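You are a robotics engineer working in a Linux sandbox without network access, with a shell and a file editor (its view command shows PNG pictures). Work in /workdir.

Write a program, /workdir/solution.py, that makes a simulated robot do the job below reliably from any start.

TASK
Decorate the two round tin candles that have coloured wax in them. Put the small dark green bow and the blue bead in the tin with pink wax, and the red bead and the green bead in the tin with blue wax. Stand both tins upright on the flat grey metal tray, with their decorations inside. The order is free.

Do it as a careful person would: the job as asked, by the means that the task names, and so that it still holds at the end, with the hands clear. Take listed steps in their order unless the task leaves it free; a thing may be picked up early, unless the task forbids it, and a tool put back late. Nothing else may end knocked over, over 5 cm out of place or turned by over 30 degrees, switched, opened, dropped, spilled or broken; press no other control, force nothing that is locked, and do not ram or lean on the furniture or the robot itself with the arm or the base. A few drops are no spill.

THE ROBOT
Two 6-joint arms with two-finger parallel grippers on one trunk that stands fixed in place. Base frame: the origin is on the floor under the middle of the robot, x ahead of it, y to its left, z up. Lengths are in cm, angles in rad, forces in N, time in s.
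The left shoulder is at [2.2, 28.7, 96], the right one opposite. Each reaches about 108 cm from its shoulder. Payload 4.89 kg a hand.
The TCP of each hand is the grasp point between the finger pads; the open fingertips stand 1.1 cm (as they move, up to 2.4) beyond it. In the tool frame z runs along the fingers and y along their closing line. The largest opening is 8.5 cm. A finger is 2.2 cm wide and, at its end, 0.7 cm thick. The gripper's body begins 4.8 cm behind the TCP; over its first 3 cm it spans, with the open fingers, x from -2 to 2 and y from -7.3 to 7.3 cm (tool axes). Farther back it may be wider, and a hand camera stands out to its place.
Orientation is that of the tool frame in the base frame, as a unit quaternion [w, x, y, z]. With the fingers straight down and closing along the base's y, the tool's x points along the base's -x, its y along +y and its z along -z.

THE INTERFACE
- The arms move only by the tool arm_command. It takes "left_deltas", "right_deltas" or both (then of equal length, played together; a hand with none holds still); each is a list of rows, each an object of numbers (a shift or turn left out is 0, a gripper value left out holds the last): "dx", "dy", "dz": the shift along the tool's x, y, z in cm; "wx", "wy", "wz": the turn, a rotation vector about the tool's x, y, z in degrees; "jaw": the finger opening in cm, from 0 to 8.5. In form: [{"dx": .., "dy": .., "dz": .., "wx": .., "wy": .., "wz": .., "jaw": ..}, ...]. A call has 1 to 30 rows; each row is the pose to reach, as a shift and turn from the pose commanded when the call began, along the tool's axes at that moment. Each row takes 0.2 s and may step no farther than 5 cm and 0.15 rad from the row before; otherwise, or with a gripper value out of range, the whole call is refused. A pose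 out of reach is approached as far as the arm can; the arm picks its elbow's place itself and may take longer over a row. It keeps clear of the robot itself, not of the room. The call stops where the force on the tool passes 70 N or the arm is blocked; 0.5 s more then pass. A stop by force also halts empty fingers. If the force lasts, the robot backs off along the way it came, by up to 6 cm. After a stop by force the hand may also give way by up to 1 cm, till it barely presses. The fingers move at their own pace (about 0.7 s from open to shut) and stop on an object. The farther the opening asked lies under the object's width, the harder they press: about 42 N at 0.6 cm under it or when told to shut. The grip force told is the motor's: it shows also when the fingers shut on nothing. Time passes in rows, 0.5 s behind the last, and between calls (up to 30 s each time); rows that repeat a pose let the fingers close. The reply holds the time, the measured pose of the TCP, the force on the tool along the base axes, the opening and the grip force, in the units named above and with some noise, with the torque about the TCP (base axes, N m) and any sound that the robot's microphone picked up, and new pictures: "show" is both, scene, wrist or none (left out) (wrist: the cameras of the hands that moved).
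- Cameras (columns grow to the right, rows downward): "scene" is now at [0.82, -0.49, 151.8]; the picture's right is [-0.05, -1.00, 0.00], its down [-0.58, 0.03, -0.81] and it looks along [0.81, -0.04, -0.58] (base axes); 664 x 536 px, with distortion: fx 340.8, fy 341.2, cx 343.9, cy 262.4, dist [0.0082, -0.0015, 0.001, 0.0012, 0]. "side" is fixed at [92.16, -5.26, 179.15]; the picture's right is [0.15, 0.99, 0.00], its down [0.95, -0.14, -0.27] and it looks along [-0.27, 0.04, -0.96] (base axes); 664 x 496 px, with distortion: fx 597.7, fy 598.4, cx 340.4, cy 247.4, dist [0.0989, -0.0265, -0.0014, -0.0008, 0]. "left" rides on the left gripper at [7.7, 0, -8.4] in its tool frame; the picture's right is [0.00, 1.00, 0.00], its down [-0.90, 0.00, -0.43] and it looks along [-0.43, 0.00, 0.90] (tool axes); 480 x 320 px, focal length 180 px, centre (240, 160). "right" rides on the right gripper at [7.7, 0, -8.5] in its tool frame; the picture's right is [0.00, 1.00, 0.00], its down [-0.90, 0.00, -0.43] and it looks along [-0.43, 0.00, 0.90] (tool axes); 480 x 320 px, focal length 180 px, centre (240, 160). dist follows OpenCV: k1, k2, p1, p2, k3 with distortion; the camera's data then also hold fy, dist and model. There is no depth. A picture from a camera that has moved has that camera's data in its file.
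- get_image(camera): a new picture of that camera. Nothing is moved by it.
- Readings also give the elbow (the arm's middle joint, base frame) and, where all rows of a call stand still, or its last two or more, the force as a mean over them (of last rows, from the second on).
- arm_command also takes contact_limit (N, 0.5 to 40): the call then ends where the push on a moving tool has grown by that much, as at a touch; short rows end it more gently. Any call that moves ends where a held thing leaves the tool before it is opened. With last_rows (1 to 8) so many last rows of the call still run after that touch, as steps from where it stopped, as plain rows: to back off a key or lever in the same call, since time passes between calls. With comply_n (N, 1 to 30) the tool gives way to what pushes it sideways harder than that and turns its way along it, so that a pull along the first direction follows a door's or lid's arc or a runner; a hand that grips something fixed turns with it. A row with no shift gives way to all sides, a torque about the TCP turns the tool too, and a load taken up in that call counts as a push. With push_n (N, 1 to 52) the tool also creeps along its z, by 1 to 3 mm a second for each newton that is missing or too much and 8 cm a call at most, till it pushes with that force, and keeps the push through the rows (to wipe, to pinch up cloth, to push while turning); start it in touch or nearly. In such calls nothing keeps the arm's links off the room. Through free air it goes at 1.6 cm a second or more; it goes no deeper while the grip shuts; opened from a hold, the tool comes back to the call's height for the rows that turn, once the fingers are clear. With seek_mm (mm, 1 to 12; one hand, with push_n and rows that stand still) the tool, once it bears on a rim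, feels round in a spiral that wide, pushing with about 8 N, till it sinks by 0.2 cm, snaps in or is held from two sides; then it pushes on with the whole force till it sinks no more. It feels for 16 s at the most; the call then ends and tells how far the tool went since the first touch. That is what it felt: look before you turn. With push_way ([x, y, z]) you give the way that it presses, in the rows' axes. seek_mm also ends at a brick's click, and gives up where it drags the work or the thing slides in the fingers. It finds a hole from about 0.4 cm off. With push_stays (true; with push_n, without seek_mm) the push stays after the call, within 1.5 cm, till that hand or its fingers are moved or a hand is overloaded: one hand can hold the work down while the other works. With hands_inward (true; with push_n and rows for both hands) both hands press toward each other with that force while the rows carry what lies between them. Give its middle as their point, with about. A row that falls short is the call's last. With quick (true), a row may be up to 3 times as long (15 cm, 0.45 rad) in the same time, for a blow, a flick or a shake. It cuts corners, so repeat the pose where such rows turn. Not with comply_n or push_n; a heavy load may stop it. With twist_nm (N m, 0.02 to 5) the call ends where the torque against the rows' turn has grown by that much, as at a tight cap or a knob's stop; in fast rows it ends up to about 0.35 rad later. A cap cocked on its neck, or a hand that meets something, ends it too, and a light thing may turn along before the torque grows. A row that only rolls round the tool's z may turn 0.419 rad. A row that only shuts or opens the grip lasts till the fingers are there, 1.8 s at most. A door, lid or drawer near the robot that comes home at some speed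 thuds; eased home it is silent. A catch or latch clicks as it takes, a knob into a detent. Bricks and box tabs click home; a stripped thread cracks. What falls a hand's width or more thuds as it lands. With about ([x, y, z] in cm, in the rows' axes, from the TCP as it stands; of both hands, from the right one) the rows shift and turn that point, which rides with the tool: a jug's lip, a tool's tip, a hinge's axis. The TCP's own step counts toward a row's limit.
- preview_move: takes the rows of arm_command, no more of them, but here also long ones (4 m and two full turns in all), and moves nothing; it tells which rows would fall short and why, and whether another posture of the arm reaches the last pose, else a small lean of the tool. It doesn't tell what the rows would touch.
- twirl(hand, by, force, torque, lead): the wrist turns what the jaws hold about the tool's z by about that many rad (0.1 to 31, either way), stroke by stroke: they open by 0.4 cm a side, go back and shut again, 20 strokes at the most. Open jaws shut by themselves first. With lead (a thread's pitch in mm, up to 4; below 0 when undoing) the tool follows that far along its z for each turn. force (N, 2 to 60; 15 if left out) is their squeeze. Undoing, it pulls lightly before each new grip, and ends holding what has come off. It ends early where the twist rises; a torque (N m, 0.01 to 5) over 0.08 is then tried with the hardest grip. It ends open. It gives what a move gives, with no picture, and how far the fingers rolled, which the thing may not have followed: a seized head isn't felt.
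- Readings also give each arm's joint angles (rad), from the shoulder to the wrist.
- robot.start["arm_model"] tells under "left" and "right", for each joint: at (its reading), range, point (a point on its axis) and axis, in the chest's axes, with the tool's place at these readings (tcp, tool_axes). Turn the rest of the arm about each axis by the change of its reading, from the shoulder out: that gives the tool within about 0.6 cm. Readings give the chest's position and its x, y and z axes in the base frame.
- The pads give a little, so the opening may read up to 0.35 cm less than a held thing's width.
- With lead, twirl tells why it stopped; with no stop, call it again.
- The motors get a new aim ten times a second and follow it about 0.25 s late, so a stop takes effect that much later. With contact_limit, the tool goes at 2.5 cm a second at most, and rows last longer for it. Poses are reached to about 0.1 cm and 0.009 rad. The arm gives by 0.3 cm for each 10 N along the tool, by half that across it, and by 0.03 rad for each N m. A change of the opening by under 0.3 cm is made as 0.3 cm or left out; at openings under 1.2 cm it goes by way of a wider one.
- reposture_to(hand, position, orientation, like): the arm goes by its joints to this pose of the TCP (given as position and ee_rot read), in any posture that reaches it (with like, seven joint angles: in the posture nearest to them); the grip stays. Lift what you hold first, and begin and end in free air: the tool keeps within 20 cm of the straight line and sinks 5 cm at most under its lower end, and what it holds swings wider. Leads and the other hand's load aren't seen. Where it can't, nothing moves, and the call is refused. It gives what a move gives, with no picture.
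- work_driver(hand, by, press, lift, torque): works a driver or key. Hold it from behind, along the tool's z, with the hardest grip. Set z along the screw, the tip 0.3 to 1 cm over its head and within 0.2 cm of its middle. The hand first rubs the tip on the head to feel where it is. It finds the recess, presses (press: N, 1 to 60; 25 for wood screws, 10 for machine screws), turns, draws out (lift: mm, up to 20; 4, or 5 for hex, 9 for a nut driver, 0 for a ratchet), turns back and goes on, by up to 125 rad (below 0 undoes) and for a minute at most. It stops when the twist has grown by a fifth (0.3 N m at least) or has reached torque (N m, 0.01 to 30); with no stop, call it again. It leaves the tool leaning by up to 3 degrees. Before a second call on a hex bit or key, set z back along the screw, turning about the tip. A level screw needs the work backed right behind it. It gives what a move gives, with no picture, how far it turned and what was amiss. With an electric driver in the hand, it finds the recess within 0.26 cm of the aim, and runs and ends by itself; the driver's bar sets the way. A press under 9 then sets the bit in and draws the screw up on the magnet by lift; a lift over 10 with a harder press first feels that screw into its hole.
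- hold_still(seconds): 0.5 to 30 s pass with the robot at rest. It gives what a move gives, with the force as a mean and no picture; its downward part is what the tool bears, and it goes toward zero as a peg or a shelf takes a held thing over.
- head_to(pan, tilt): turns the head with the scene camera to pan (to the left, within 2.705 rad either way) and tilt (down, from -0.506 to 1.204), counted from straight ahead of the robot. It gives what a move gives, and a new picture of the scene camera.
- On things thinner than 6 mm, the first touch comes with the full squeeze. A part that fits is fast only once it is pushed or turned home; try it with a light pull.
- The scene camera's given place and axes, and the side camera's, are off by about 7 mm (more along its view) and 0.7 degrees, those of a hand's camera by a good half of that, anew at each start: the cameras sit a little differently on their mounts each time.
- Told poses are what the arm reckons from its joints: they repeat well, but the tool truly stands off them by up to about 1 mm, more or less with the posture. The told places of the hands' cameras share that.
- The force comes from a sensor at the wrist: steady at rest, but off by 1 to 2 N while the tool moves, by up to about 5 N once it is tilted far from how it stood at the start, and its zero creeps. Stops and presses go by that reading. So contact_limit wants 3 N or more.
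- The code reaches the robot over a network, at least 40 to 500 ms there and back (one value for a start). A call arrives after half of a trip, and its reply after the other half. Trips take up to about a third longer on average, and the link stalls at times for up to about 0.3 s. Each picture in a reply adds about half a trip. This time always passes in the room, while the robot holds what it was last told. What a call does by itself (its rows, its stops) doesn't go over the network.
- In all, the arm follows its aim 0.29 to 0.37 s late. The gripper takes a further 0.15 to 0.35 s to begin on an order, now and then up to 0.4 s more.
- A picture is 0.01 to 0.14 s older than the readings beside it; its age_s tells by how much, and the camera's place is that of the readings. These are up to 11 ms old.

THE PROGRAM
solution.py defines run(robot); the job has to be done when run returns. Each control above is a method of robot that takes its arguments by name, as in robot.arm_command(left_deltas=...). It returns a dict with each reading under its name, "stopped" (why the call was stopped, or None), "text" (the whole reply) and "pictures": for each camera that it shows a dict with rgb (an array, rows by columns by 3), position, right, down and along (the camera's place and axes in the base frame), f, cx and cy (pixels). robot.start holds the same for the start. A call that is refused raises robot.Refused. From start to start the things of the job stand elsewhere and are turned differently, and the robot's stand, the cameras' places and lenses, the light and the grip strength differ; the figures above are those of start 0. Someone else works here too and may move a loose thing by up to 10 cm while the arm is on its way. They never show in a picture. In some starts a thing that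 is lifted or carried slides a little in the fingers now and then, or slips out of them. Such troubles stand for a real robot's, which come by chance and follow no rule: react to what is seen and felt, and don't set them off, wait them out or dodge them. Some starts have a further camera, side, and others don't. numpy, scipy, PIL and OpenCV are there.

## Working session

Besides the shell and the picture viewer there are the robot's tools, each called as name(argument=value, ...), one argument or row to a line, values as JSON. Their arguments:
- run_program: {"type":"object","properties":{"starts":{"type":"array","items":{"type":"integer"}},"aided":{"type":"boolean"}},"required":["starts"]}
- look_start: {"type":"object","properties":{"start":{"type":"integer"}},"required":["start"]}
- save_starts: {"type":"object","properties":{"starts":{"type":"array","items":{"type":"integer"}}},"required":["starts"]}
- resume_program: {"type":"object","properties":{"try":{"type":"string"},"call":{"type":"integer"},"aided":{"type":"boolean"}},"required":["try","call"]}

Start 0 reads:
t: 0.0
left_position: [54.24, 14.22, 107.58]
left_ee_rot: [0.0, 0.001, 1.0, 0.001]
left_ft_force: [0.0, 0.0, 0.0]
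left_torque: [0.0, 0.0, 0.0]
left_width: 8.51
left_gripper_force: 0.1
left_joint angles: [0.279, 0.126, 0.0, 1.609, 1.735, 1.573, 0.278]
left_elbow: [10.91, 39.9, 138.18]
right_position: [52.0, -31.67, 101.42]
right_ee_rot: [-0.001, 0.002, 1.0, 0.0]
right_ft_force: [0.0, 0.0, 0.0]
right_torque: [0.0, 0.0, 0.0]
right_width: 8.51
right_gripper_force: 0.0
right_joint angles: [-0.068, -0.042, 0.0, 1.946, 1.902, 1.571, -0.065]
right_elbow: [4.3, -41.2, 138.51]
chest position: [-0.01, -0.01, 96.0]
chest axes: [[1.0, 0.0, 0.0], [0.0, 1.0, 0.0], [0.0, 0.0, 1.0]]
head pan, tilt: [-0.052, 0.623]
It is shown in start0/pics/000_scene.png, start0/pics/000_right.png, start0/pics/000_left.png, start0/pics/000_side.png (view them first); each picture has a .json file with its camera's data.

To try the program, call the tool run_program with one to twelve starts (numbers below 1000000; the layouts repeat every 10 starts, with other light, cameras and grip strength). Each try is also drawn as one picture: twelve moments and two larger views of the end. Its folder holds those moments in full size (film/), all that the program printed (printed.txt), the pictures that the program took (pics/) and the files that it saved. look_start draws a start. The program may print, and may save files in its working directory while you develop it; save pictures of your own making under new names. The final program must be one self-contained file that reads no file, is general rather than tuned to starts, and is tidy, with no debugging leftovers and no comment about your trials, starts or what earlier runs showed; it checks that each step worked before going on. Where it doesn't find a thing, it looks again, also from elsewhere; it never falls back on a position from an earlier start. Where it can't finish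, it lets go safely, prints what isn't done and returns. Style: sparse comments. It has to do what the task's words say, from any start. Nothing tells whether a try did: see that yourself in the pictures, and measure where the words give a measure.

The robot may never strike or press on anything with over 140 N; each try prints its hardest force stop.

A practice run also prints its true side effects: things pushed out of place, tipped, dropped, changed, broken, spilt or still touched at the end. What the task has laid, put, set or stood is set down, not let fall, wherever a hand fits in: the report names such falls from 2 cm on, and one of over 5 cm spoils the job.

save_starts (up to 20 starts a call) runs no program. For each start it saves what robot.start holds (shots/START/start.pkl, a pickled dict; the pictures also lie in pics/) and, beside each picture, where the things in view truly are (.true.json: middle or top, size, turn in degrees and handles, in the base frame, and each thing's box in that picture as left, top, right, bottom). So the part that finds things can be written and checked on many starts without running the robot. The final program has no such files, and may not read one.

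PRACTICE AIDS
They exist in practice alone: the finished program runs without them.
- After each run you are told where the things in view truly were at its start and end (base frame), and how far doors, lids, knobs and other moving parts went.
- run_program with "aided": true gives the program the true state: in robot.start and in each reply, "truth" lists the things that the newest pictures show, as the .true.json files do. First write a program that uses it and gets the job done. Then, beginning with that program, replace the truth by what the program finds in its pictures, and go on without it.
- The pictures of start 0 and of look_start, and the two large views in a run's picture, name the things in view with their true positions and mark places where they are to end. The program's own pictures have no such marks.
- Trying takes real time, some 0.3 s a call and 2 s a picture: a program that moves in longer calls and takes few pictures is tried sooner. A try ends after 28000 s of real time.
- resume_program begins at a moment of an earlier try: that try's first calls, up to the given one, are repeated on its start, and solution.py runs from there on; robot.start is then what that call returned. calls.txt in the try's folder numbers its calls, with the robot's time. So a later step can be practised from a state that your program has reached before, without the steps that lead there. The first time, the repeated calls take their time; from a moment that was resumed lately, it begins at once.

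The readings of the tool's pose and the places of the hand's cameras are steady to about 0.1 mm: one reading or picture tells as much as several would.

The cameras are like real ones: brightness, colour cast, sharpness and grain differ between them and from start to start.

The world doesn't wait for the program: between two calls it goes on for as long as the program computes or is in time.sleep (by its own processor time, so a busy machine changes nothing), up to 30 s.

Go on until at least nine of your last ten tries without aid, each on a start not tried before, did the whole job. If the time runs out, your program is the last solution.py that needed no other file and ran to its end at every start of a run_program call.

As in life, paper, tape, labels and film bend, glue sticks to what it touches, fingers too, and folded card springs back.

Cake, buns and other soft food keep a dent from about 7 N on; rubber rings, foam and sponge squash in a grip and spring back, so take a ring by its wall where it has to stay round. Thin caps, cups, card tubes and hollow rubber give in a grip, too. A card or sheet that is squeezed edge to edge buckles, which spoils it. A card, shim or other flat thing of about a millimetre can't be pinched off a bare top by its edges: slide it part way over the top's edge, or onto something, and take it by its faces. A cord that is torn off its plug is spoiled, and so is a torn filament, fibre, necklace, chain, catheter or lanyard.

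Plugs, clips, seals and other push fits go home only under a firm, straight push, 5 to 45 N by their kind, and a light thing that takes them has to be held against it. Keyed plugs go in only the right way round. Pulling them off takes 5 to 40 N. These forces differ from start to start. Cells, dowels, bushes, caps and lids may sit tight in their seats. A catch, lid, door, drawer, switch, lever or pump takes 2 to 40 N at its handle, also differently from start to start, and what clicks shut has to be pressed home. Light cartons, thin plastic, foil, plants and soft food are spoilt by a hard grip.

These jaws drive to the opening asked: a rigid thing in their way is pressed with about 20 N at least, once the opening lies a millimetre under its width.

```bash
cd /workdir; ls -laR . | head -50; cat start0/pics/*.json; nproc; free -g; python3 -c "import cv2, numpy, scipy; print(cv2.__version__, numpy.__version__, scipy.__version__)"; python3 --version
```

```text
.:
total 16
drwxr-xr-x  4 agent agent 4096 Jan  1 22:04 .
drwxr-xr-x 22 root  root  4096 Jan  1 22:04 ..
drwxr-xr-x  2 agent agent 4096 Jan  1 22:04 pics
drwxr-xr-x  3 agent agent 4096 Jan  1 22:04 start0

./pics:
total 8
drwxr-xr-x 2 agent agent 4096 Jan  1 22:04 .
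drwxr-xr-x 4 agent agent 4096 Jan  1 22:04 ..

./start0:
total 12
drwxr-xr-x 3 agent agent 4096 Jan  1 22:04 .
drwxr-xr-x 4 agent agent 4096 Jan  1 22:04 ..
drwxr-xr-x 2 agent agent 4096 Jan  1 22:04 pics

./start0/pics:
total 1428
drwxr-xr-x 2 agent agent   4096 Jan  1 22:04 .
drwxr-xr-x 3 agent agent   4096 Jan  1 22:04 ..
-rw-r--r-- 1 agent agent    190 Jan  1  1970 000_left.json
-rw-r--r-- 1 agent agent 234509 Jan  1  1970 000_left.png
-rw-r--r-- 1 agent agent    195 Jan  1  1970 000_right.json
-rw-r--r-- 1 agent agent 221610 Jan  1  1970 000_right.png
-rw-r--r-- 1 agent agent    272 Jan  1  1970 000_scene.json
-rw-r--r-- 1 agent agent 444211 Jan  1  1970 000_scene.png
-rw-r--r-- 1 agent agent    274 Jan  1  1970 000_side.json
-rw-r--r-- 1 agent agent 525073 Jan  1  1970 000_side.png
{"position": [46.77, 14.28, 116.04], "right": [0.0008, 1.0, 0.0014], "down": [0.902, -0.0013, 0.4318], "along": [0.4318, 0.001, -0.902], "f": 180.5, "cx": 240.0, "cy": 160.0, "age_s": 0.028}{"position": [44.37, -31.54, 109.85], "right": [0.0027, 1.0, 0.0008], "down": [0.9029, -0.0029, 0.4299], "along": [0.4299, -0.0005, -0.9029], "f": 180.5, "cx": 240.0, "cy": 160.0, "age_s": 0.043}{"position": [0.82, -0.49, 151.8], "right": [-0.0521, -0.9986, 0.0], "down": [-0.5828, 0.0304, -0.8121], "along": [0.8109, -0.0423, -0.5836], "f": 340.8, "cx": 343.9, "cy": 262.4, "fy": 341.2, "dist": [0.0082, -0.0015, 0.001, 0.0012, 0], "model": "radial", "age_s": 0.026}{"position": [92.16, -5.26, 179.15], "right": [0.147, 0.9891, 0.0], "down": [0.9523, -0.1415, -0.2705], "along": [-0.2676, 0.0398, -0.9627], "f": 597.7, "cx": 340.4, "cy": 247.4, "fy": 598.4, "dist": [0.0989, -0.0265, -0.0014, -0.0008, 0], "model": "radial", "age_s": 0.106}2
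               total        used        free      shared  buff/cache   available
Mem:               3           0           3           0           0           3
Swap:              0           0           0
4.12.0 2.3.5 1.16.1
Python 3.13.15
```

View /workdir/start0/pics/000_scene.png

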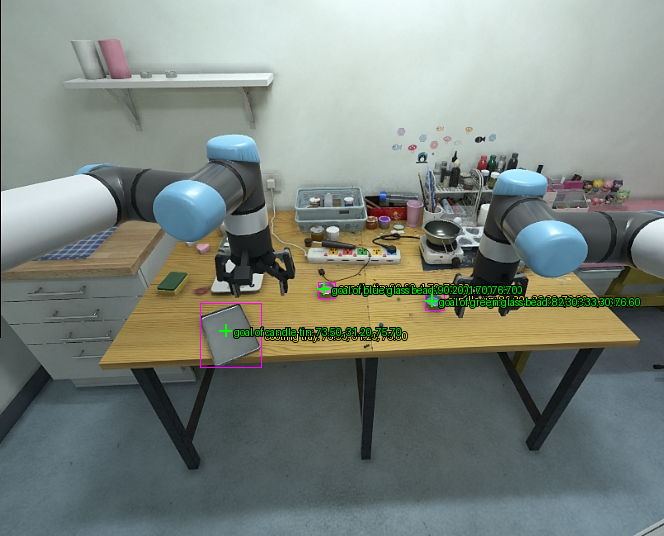

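View /workdir/start0/pics/000_right.png

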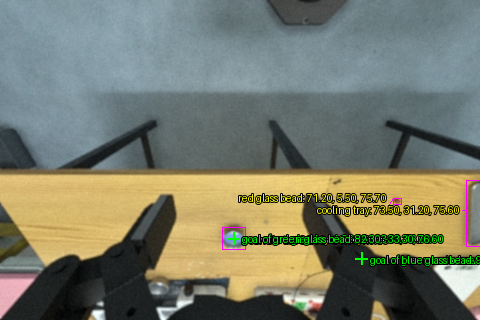

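View /workdir/start0/pics/000_left.png

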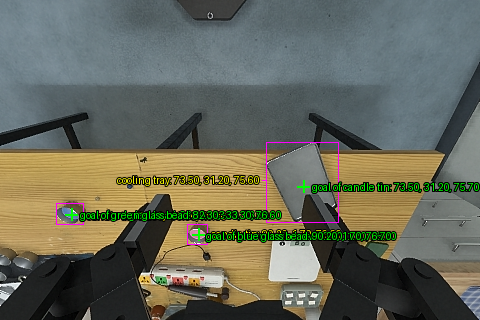

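View /workdir/start0/pics/000_side.png

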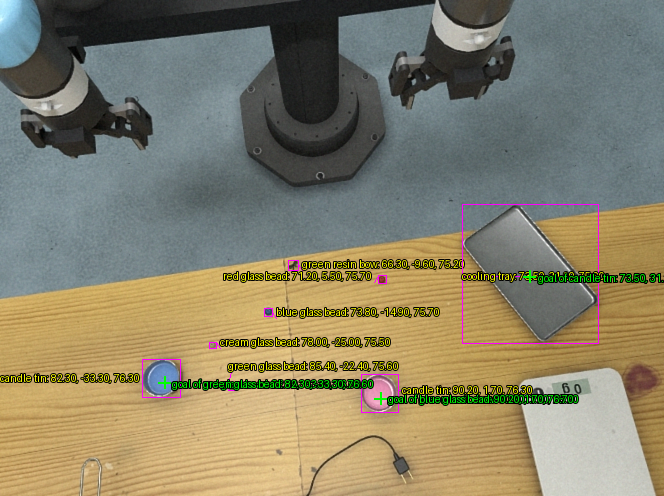

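save_starts(
  starts=[0,1,2,3,4,5,6,7,8,9,10,11,12,13,14,15,16,17,18,19],
)

```text
shots/0: start.pkl, pics/000_scene.true.json, pics/000_right.true.json, pics/000_left.true.json, pics/000_side.true.json
shots/1: start.pkl, pics/000_scene.true.json, pics/000_right.true.json, pics/000_left.true.json, pics/000_side.true.json
shots/2: start.pkl, pics/000_scene.true.json, pics/000_right.true.json, pics/000_left.true.json, pics/000_side.true.json
shots/3: start.pkl, pics/000_scene.true.json, pics/000_right.true.json, pics/000_left.true.json, pics/000_side.true.json
shots/4: start.pkl, pics/000_scene.true.json, pics/000_right.true.json, pics/000_left.true.json, pics/000_side.true.json
shots/5: start.pkl, pics/000_scene.true.json, pics/000_right.true.json, pics/000_left.true.json, pics/000_side.true.json
shots/6: start.pkl, pics/000_scene.true.json, pics/000_right.true.json, pics/000_left.true.json, pics/000_side.true.json
shots/7: start.pkl, pics/000_scene.true.json, pics/000_right.true.json, pics/000_left.true.json, pics/000_side.true.json
shots/8: start.pkl, pics/000_scene.true.json, pics/000_right.true.json, pics/000_left.true.json, pics/000_side.true.json
shots/9: start.pkl, pics/000_scene.true.json, pics/000_right.true.json, pics/000_left.true.json, pics/000_side.true.json
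shots/10: start.pkl, pics/000_scene.true.json, pics/000_right.true.json, pics/000_left.true.json, pics/000_side.true.json
shots/11: start.pkl, pics/000_scene.true.json, pics/000_right.true.json, pics/000_left.true.json, pics/000_side.true.json
shots/12: start.pkl, pics/000_scene.true.json, pics/000_right.true.json, pics/000_left.true.json, pics/000_side.true.json
shots/13: start.pkl, pics/000_scene.true.json, pics/000_right.true.json, pics/000_left.true.json, pics/000_side.true.json
shots/14: start.pkl, pics/000_scene.true.json, pics/000_right.true.json, pics/000_left.true.json, pics/000_side.true.json
shots/15: start.pkl, pics/000_scene.true.json, pics/000_right.true.json, pics/000_left.true.json, pics/000_side.true.json
shots/16: start.pkl, pics/000_scene.true.json, pics/000_right.true.json, pics/000_left.true.json, pics/000_side.true.json
shots/17: start.pkl, pics/000_scene.true.json, pics/000_right.true.json, pics/000_left.true.json, pics/000_side.true.json
shots/18: start.pkl, pics/000_scene.true.json, pics/000_right.true.json, pics/000_left.true.json, pics/000_side.true.json
shots/19: start.pkl, pics/000_scene.true.json, pics/000_right.true.json, pics/000_left.true.json, pics/000_side.true.json
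```

```bash
cd /workdir; ls shots/0 shots/0/pics; cat shots/0/pics/000_side.true.json; echo; cat shots/0/pics/000_scene.true.json; echo; python3 -c "
import pickle
s=pickle.load(open('shots/0/start.pkl','rb'))
for k,v in s.items():
    if k=='pictures':
        for c,p in v.items(): print(c,{a:(b if a!='rgb' else b.shape) for a,b in p.items()})
    else: print(k,repr(v))
"
```

```text
shots/0:
pics
start.pkl

shots/0/pics:
000_left.json
000_left.png
000_left.true.json
000_right.json
000_right.png
000_right.true.json
000_scene.json
000_scene.png
000_scene.true.json
000_side.json
000_side.png
000_side.true.json
{"time_s": 0.0, "things": [{"name": "green resin bow", "centre": [66.3, -9.6, 75.2], "size": [2.0, 1.2, 0.5], "yaw": 121.0, "tilt": 0, "foot_top_z": [75.0, 75.5], "box": [288, 260, 298, 270]}, {"name": "candle tin", "centre": [90.2, 1.7, 76.3], "size": [5.8, 5.6, 2.6], "yaw": 45.0, "tilt": 0, "foot_top_z": [75.0, 77.6], "box": [361, 374, 398, 412]}, {"name": "blue glass bead", "centre": [73.8, -14.9, 75.7], "size": [1.4, 1.3, 1.3], "yaw": 53.0, "tilt": 0, "foot_top_z": [75.0, 76.3], "box": [264, 308, 272, 316]}, {"name": "cooling tray", "centre": [73.5, 31.2, 75.6], "size": [13.0, 22.0, 1.2], "yaw": -63.0, "tilt": 0, "foot_top_z": [75.0, 76.2], "box": [462, 204, 598, 343]}, {"name": "red glass bead", "centre": [71.2, 5.5, 75.7], "size": [1.4, 1.3, 1.3], "yaw": 115.0, "tilt": 0, "foot_top_z": [75.0, 76.3], "box": [378, 275, 386, 283]}, {"name": "candle tin", "centre": [82.3, -33.3, 76.3], "size": [5.8, 5.6, 2.6], "yaw": 172.0, "tilt": 0, "foot_top_z": [75.0, 77.6], "box": [142, 359, 180, 397]}, {"name": "green glass bead", "centre": [85.4, -22.4, 75.6], "size": [1.2, 1.1, 1.1], "yaw": -16.0, "tilt": 0, "foot_top_z": [75.0, 76.1], "box": [228, 383, 235, 390]}, {"name":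 "cream glass bead", "centre": [78.0, -25.0, 75.5], "size": [1.1, 1.0, 1.0], "yaw": -90.0, "tilt": 0, "foot_top_z": [75.0, 76.0], "box": [209, 342, 216, 348]}]}
{"time_s": 0.0, "things": [{"name": "green resin bow", "centre": [66.3, -9.6, 75.2], "size": [2.0, 1.2, 0.5], "yaw": 121.0, "tilt": 0, "foot_top_z": [75.0, 75.5]}, {"name": "candle tin", "centre": [90.2, 1.7, 76.3], "size": [5.8, 5.6, 2.6], "yaw": 45.0, "tilt": 0, "foot_top_z": [75.0, 77.6], "box": [318, 282, 335, 298]}, {"name": "blue glass bead", "centre": [73.8, -14.9, 75.7], "size": [1.4, 1.3, 1.3], "yaw": 53.0, "tilt": 0, "foot_top_z": [75.0, 76.3]}, {"name": "cooling tray", "centre": [73.5, 31.2, 75.6], "size": [13.0, 22.0, 1.2], "yaw": -63.0, "tilt": 0, "foot_top_z": [75.0, 76.2], "box": [200, 303, 261, 367]}, {"name": "red glass bead", "centre": [71.2, 5.5, 75.7], "size": [1.4, 1.3, 1.3], "yaw": 115.0, "tilt": 0, "foot_top_z": [75.0, 76.3]}, {"name": "candle tin", "centre": [82.3, -33.3, 76.3], "size": [5.8, 5.6, 2.6], "yaw": 172.0, "tilt": 0, "foot_top_z": [75.0, 77.6], "box": [425, 294, 444, 310]}, {"name": "green glass bead", "centre": [85.4, -22.4, 75.6], "size": [1.2, 1.1, 1.1], "yaw": -16.0, "tilt": 0, "foot_top_z": [75.0, 76.1]}, {"name": "cream glass bead", "centre": [78.0, -25.0, 75.5], "size": [1.1, 1.0, 1.0], "yaw": -90.0, "tilt": 0, "foot_top_z": [75.0, 76.0]}]}
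stopped None
text 't: 0.0\nleft_position: [54.24, 14.22, 107.58]\nleft_ee_rot: [0.0, 0.001, 1.0, 0.001]\nleft_ft_force: [0.0, 0.0, 0.0]\nleft_torque: [0.0, 0.0, 0.0]\nleft_width: 8.51\nleft_gripper_force: 0.1\nleft_joint angles: [0.279, 0.126, 0.0, 1.609, 1.735, 1.573, 0.278]\nleft_elbow: [10.91, 39.9, 138.18]\nright_position: [52.0, -31.67, 101.42]\nright_ee_rot: [-0.001, 0.002, 1.0, 0.0]\nright_ft_force: [0.0, 0.0, 0.0]\nright_torque: [0.0, 0.0, 0.0]\nright_width: 8.51\nright_gripper_force: 0.0\nright_joint angles: [-0.068, -0.042, 0.0, 1.946, 1.902, 1.571, -0.065]\nright_elbow: [4.3, -41.2, 138.51]\nchest position: [-0.01, -0.01, 96.0]\nchest axes: [[1.0, 0.0, 0.0], [0.0, 1.0, 0.0], [0.0, 0.0, 1.0]]\nhead pan, tilt: [-0.052, 0.623]'
t 0.0
left_position [54.24, 14.22, 107.58]
left_ee_rot [0.0, 0.001, 1.0, 0.001]
left_ft_force [0.0, 0.0, 0.0]
left_torque [0.0, 0.0, 0.0]
left_width 8.51
left_gripper_force 0.1
left_joint angles [0.279, 0.126, 0.0, 1.609, 1.735, 1.573, 0.278]
left_elbow [10.91, 39.9, 138.18]
right_position [52.0, -31.67, 101.42]
right_ee_rot [-0.001, 0.002, 1.0, 0.0]
right_ft_force [0.0, 0.0, 0.0]
right_torque [0.0, 0.0, 0.0]
right_width 8.51
right_gripper_force 0.0
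right_joint angles [-0.068, -0.042, 0.0, 1.946, 1.902, 1.571, -0.065]
right_elbow [4.3, -41.2, 138.51]
chest position [-0.01, -0.01, 96.0]
chest axes [[1.0, 0.0, 0.0], [0.0, 1.0, 0.0], [0.0, 0.0, 1.0]]
head pan, tilt [-0.052, 0.623]
scene {'position': array([  0.82,  -0.49, 151.8 ]), 'right': array([-0.0521, -0.9986,  0.    ]), 'down': array([-0.5828,  0.0304, -0.8121]), 'along': array([ 0.8109, -0.0423, -0.5836]), 'f': 340.8, 'cx': 343.9, 'cy': 262.4, 'fy': 341.2, 'dist': array([ 0.0082, -0.0015,  0.001 ,  0.0012,  0.    ]), 'model': 'radial', 'age_s': 0.026, 'rgb': (536, 664, 3)}
right {'position': array([ 44.37, -31.54, 109.85]), 'right': array([2.7e-03, 1.0e+00, 8.0e-04]), 'down': array([ 0.9029, -0.0029,  0.4299]), 'along': array([ 4.299e-01, -5.000e-04, -9.029e-01]), 'f': 180.5, 'cx': 240.0, 'cy': 160.0, 'age_s': 0.043, 'rgb': (320, 480, 3)}
left {'position': array([ 46.77,  14.28, 116.04]), 'right': array([8.0e-04, 1.0e+00, 1.4e-03]), 'down': array([ 0.902 , -0.0013,  0.4318]), 'along': array([ 0.4318,  0.001 , -0.902 ]), 'f': 180.5, 'cx': 240.0, 'cy': 160.0, 'age_s': 0.028, 'rgb': (320, 480, 3)}
side {'position': array([ 92.16,  -5.26, 179.15]), 'right': array([0.147 , 0.9891, 0.    ]), 'down': array([ 0.9523, -0.1415, -0.2705]), 'along': array([-0.2676,  0.0398, -0.9627]), 'f': 597.7, 'cx': 340.4, 'cy': 247.4, 'fy': 598.4, 'dist': array([ 0.0989, -0.0265, -0.0014, -0.0008,  0.    ]), 'model': 'radial', 'age_s': 0.106, 'rgb': (496, 664, 3)}
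arm_model {'left': {'at': [0.27978, 0.12584, 0.0, 1.60867, 1.73486, 1.57184, 0.27803], 'range': [[-2.96706, 2.96706], [-1.65806, 1.95477], [0.0, 0.0], [0.03491, 2.86234], [-1.15192, 4.76475], [-2.96706, 2.96706], [-3.05433, 3.05433]], 'point': [[6.0, 42.0, 0.0], [2.19, 28.74, 0.0], [2.19, 28.74, 0.0], [10.93, 39.85, 42.16], [48.11, 29.18, 35.78], [44.6, 16.97, 35.78], [54.22, 14.22, 25.78]], 'axis': [[0.0, 0.0, -1.0], [0.2761, 0.9611, 0.0], [0.0, 0.0, 0.0], [0.2761, 0.9611, 0.0], [-0.2761, -0.9611, 0.0], [0.9611, -0.2761, 0.0003], [-0.0006, -0.0009, 1.0]], 'slides': [False, False, False, False, False, False, False], 'tcp': [54.23, 14.23, 11.58], 'tool_axes': [[-1.0, 0.0017, -0.0006], [0.0017, 1.0, 0.0009], [0.0006, 0.0009, -1.0]]}, 'right': {'at': [-0.06754, -0.04241, 0.0, 1.94639, 1.90206, 1.5701, -0.0644], 'range': [[-2.96706, 2.96706], [-1.65806, 1.95477], [0.0, 0.0], [0.03491, 2.86234], [-1.15192, 4.76475], [-2.96706, 2.96706], [-3.05433, 3.05433]], 'point': [[6.0, -42.0, 0.0], [6.93, -28.23, 0.0], [6.93, -28.23, 0.0], [4.25, -41.18, 42.46], [41.21, -43.68, 29.64], [42.07, -31.01, 29.64], [52.03, -31.68, 19.62]], 'axis': [[0.0, 0.0, 1.0], [0.0675, 0.9977, 0.0], [0.0, 0.0, 0.0], [0.0675, 0.9977, 0.0], [-0.0675, -0.9977, 0.0], [-0.9977, 0.0675, 0.0019], [-0.0018, 0.0008, -1.0]], 'slides': [False, False, False, False, False, False, False], 'tcp': [52.0, -31.67, 5.42], 'tool_axes': [[-1.0, 0.0031, 0.0018], [0.0031, 1.0, 0.0008], [-0.0018, 0.0008, -1.0]]}}
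```

```bash
cd /workdir; cat > tl.py <<'E'
import json,glob,pickle,sys
for s in range(int(sys.argv[1]),int(sys.argv[2])):
    st=pickle.load(open(f'shots/{s}/start.pkl','rb'))
    print('==',s,list(st['pictures']),st['left_position'],st['right_position'],st['head pan, tilt'],st['chest position'], st['pictures']['scene']['position'])
    seen={}
    for f in glob.glob(f'shots/{s}/pics/*.true.json'):
        for t in json.load(open(f))['things']:
            seen[(t['name'],tuple(t['centre']))]=t
    for k in sorted(seen):
        t=seen[k];print('   ',t['name'],t['centre'],t['size'],t['yaw'],t['tilt'],t['foot_top_z'],{a:b for a,b in t.items() if a not in('name','centre','size','yaw','tilt','foot_top_z','box')})
E
python3 tl.py 0 20
```

```text
== 0 ['scene', 'right', 'left', 'side'] [54.24, 14.22, 107.58] [52.0, -31.67, 101.42] [-0.052, 0.623] [-0.01, -0.01, 96.0] [  0.82  -0.49 151.8 ]
    blue glass bead [73.8, -14.9, 75.7] [1.4, 1.3, 1.3] 53.0 0 [75.0, 76.3] {}
    candle tin [82.3, -33.3, 76.3] [5.8, 5.6, 2.6] 172.0 0 [75.0, 77.6] {}
    candle tin [90.2, 1.7, 76.3] [5.8, 5.6, 2.6] 45.0 0 [75.0, 77.6] {}
    cooling tray [73.5, 31.2, 75.6] [13.0, 22.0, 1.2] -63.0 0 [75.0, 76.2] {}
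    cream glass bead [78.0, -25.0, 75.5] [1.1, 1.0, 1.0] -90.0 0 [75.0, 76.0] {}
    green glass bead [85.4, -22.4, 75.6] [1.2, 1.1, 1.1] -16.0 0 [75.0, 76.1] {}
    green resin bow [66.3, -9.6, 75.2] [2.0, 1.2, 0.5] 121.0 0 [75.0, 75.5] {}
    red glass bead [71.2, 5.5, 75.7] [1.4, 1.3, 1.3] 115.0 0 [75.0, 76.3] {}
== 1 ['scene', 'right', 'left', 'side'] [40.3, 58.92, 103.53] [67.37, -28.43, 99.42] [0.115, 0.768] [0.0, 0.01, 96.0] [1.4000e-01 1.0000e+00 1.5048e+02]
    blue glass bead [69.7, -19.5, 75.7] [1.4, 1.3, 1.3] -127.0 0 [75.0, 76.3] {}Traceback (most recent call last):
  File "/workdir/tl.py", line 10, in <module>
    t=seen[k];print('   ',t['name'],t['centre'],t['size'],t['yaw'],t['tilt'],t['foot_top_z'],{a:b for a,b in t.items() if a not in('name','centre','size','yaw','tilt','foot_top_z','box')})
                                                ~^^^^^^^^
KeyError: 'size'
```

```bash
cd /workdir; mkdir -p v; python3 -c "
import pickle,cv2,numpy as np
for g in range(3):
  ims=[]
  for s in range(g*4,g*4+4):
    st=pickle.load(open(f'shots/{s}/start.pkl','rb'))
    im=st['pictures']['scene']['rgb'][...,::-1].copy()
    print(s,{k:v['rgb'].shape for k,v in st['pictures'].items()})
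    im=cv2.resize(im,(830,670))
    cv2.putText(im,str(s),(10,30),0,1,(0,0,255),2)
    ims.append(im)
  cv2.imwrite(f'v/sc{g}.png',np.vstack([np.hstack(ims[:2]),np.hstack(ims[2:])]))
"
```

```text
0 {'scene': (536, 664, 3), 'right': (320, 480, 3), 'left': (320, 480, 3), 'side': (496, 664, 3)}
1 {'scene': (536, 664, 3), 'right': (320, 480, 3), 'left': (320, 480, 3), 'side': (496, 664, 3)}
2 {'scene': (536, 664, 3), 'right': (320, 480, 3), 'left': (320, 480, 3), 'side': (496, 664, 3)}
3 {'scene': (536, 664, 3), 'right': (320, 480, 3), 'left': (320, 480, 3), 'side': (496, 664, 3)}
4 {'scene': (536, 664, 3), 'right': (320, 480, 3), 'left': (320, 480, 3), 'side': (496, 664, 3)}
5 {'scene': (536, 664, 3), 'right': (320, 480, 3), 'left': (320, 480, 3), 'side': (496, 664, 3)}
6 {'scene': (536, 664, 3), 'right': (320, 480, 3), 'left': (320, 480, 3), 'side': (496, 664, 3)}
7 {'scene': (536, 664, 3), 'right': (320, 480, 3), 'left': (320, 480, 3), 'side': (496, 664, 3)}
8 {'scene': (536, 664, 3), 'right': (320, 480, 3), 'left': (320, 480, 3), 'side': (496, 664, 3)}
9 {'scene': (536, 664, 3), 'right': (320, 480, 3), 'left': (320, 480, 3), 'side': (496, 664, 3)}
10 {'scene': (536, 664, 3), 'right': (320, 480, 3), 'left': (320, 480, 3), 'side': (496, 664, 3)}
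11 {'scene': (536, 664, 3), 'right': (320, 480, 3), 'left': (320, 480, 3), 'side': (496, 664, 3)}
```

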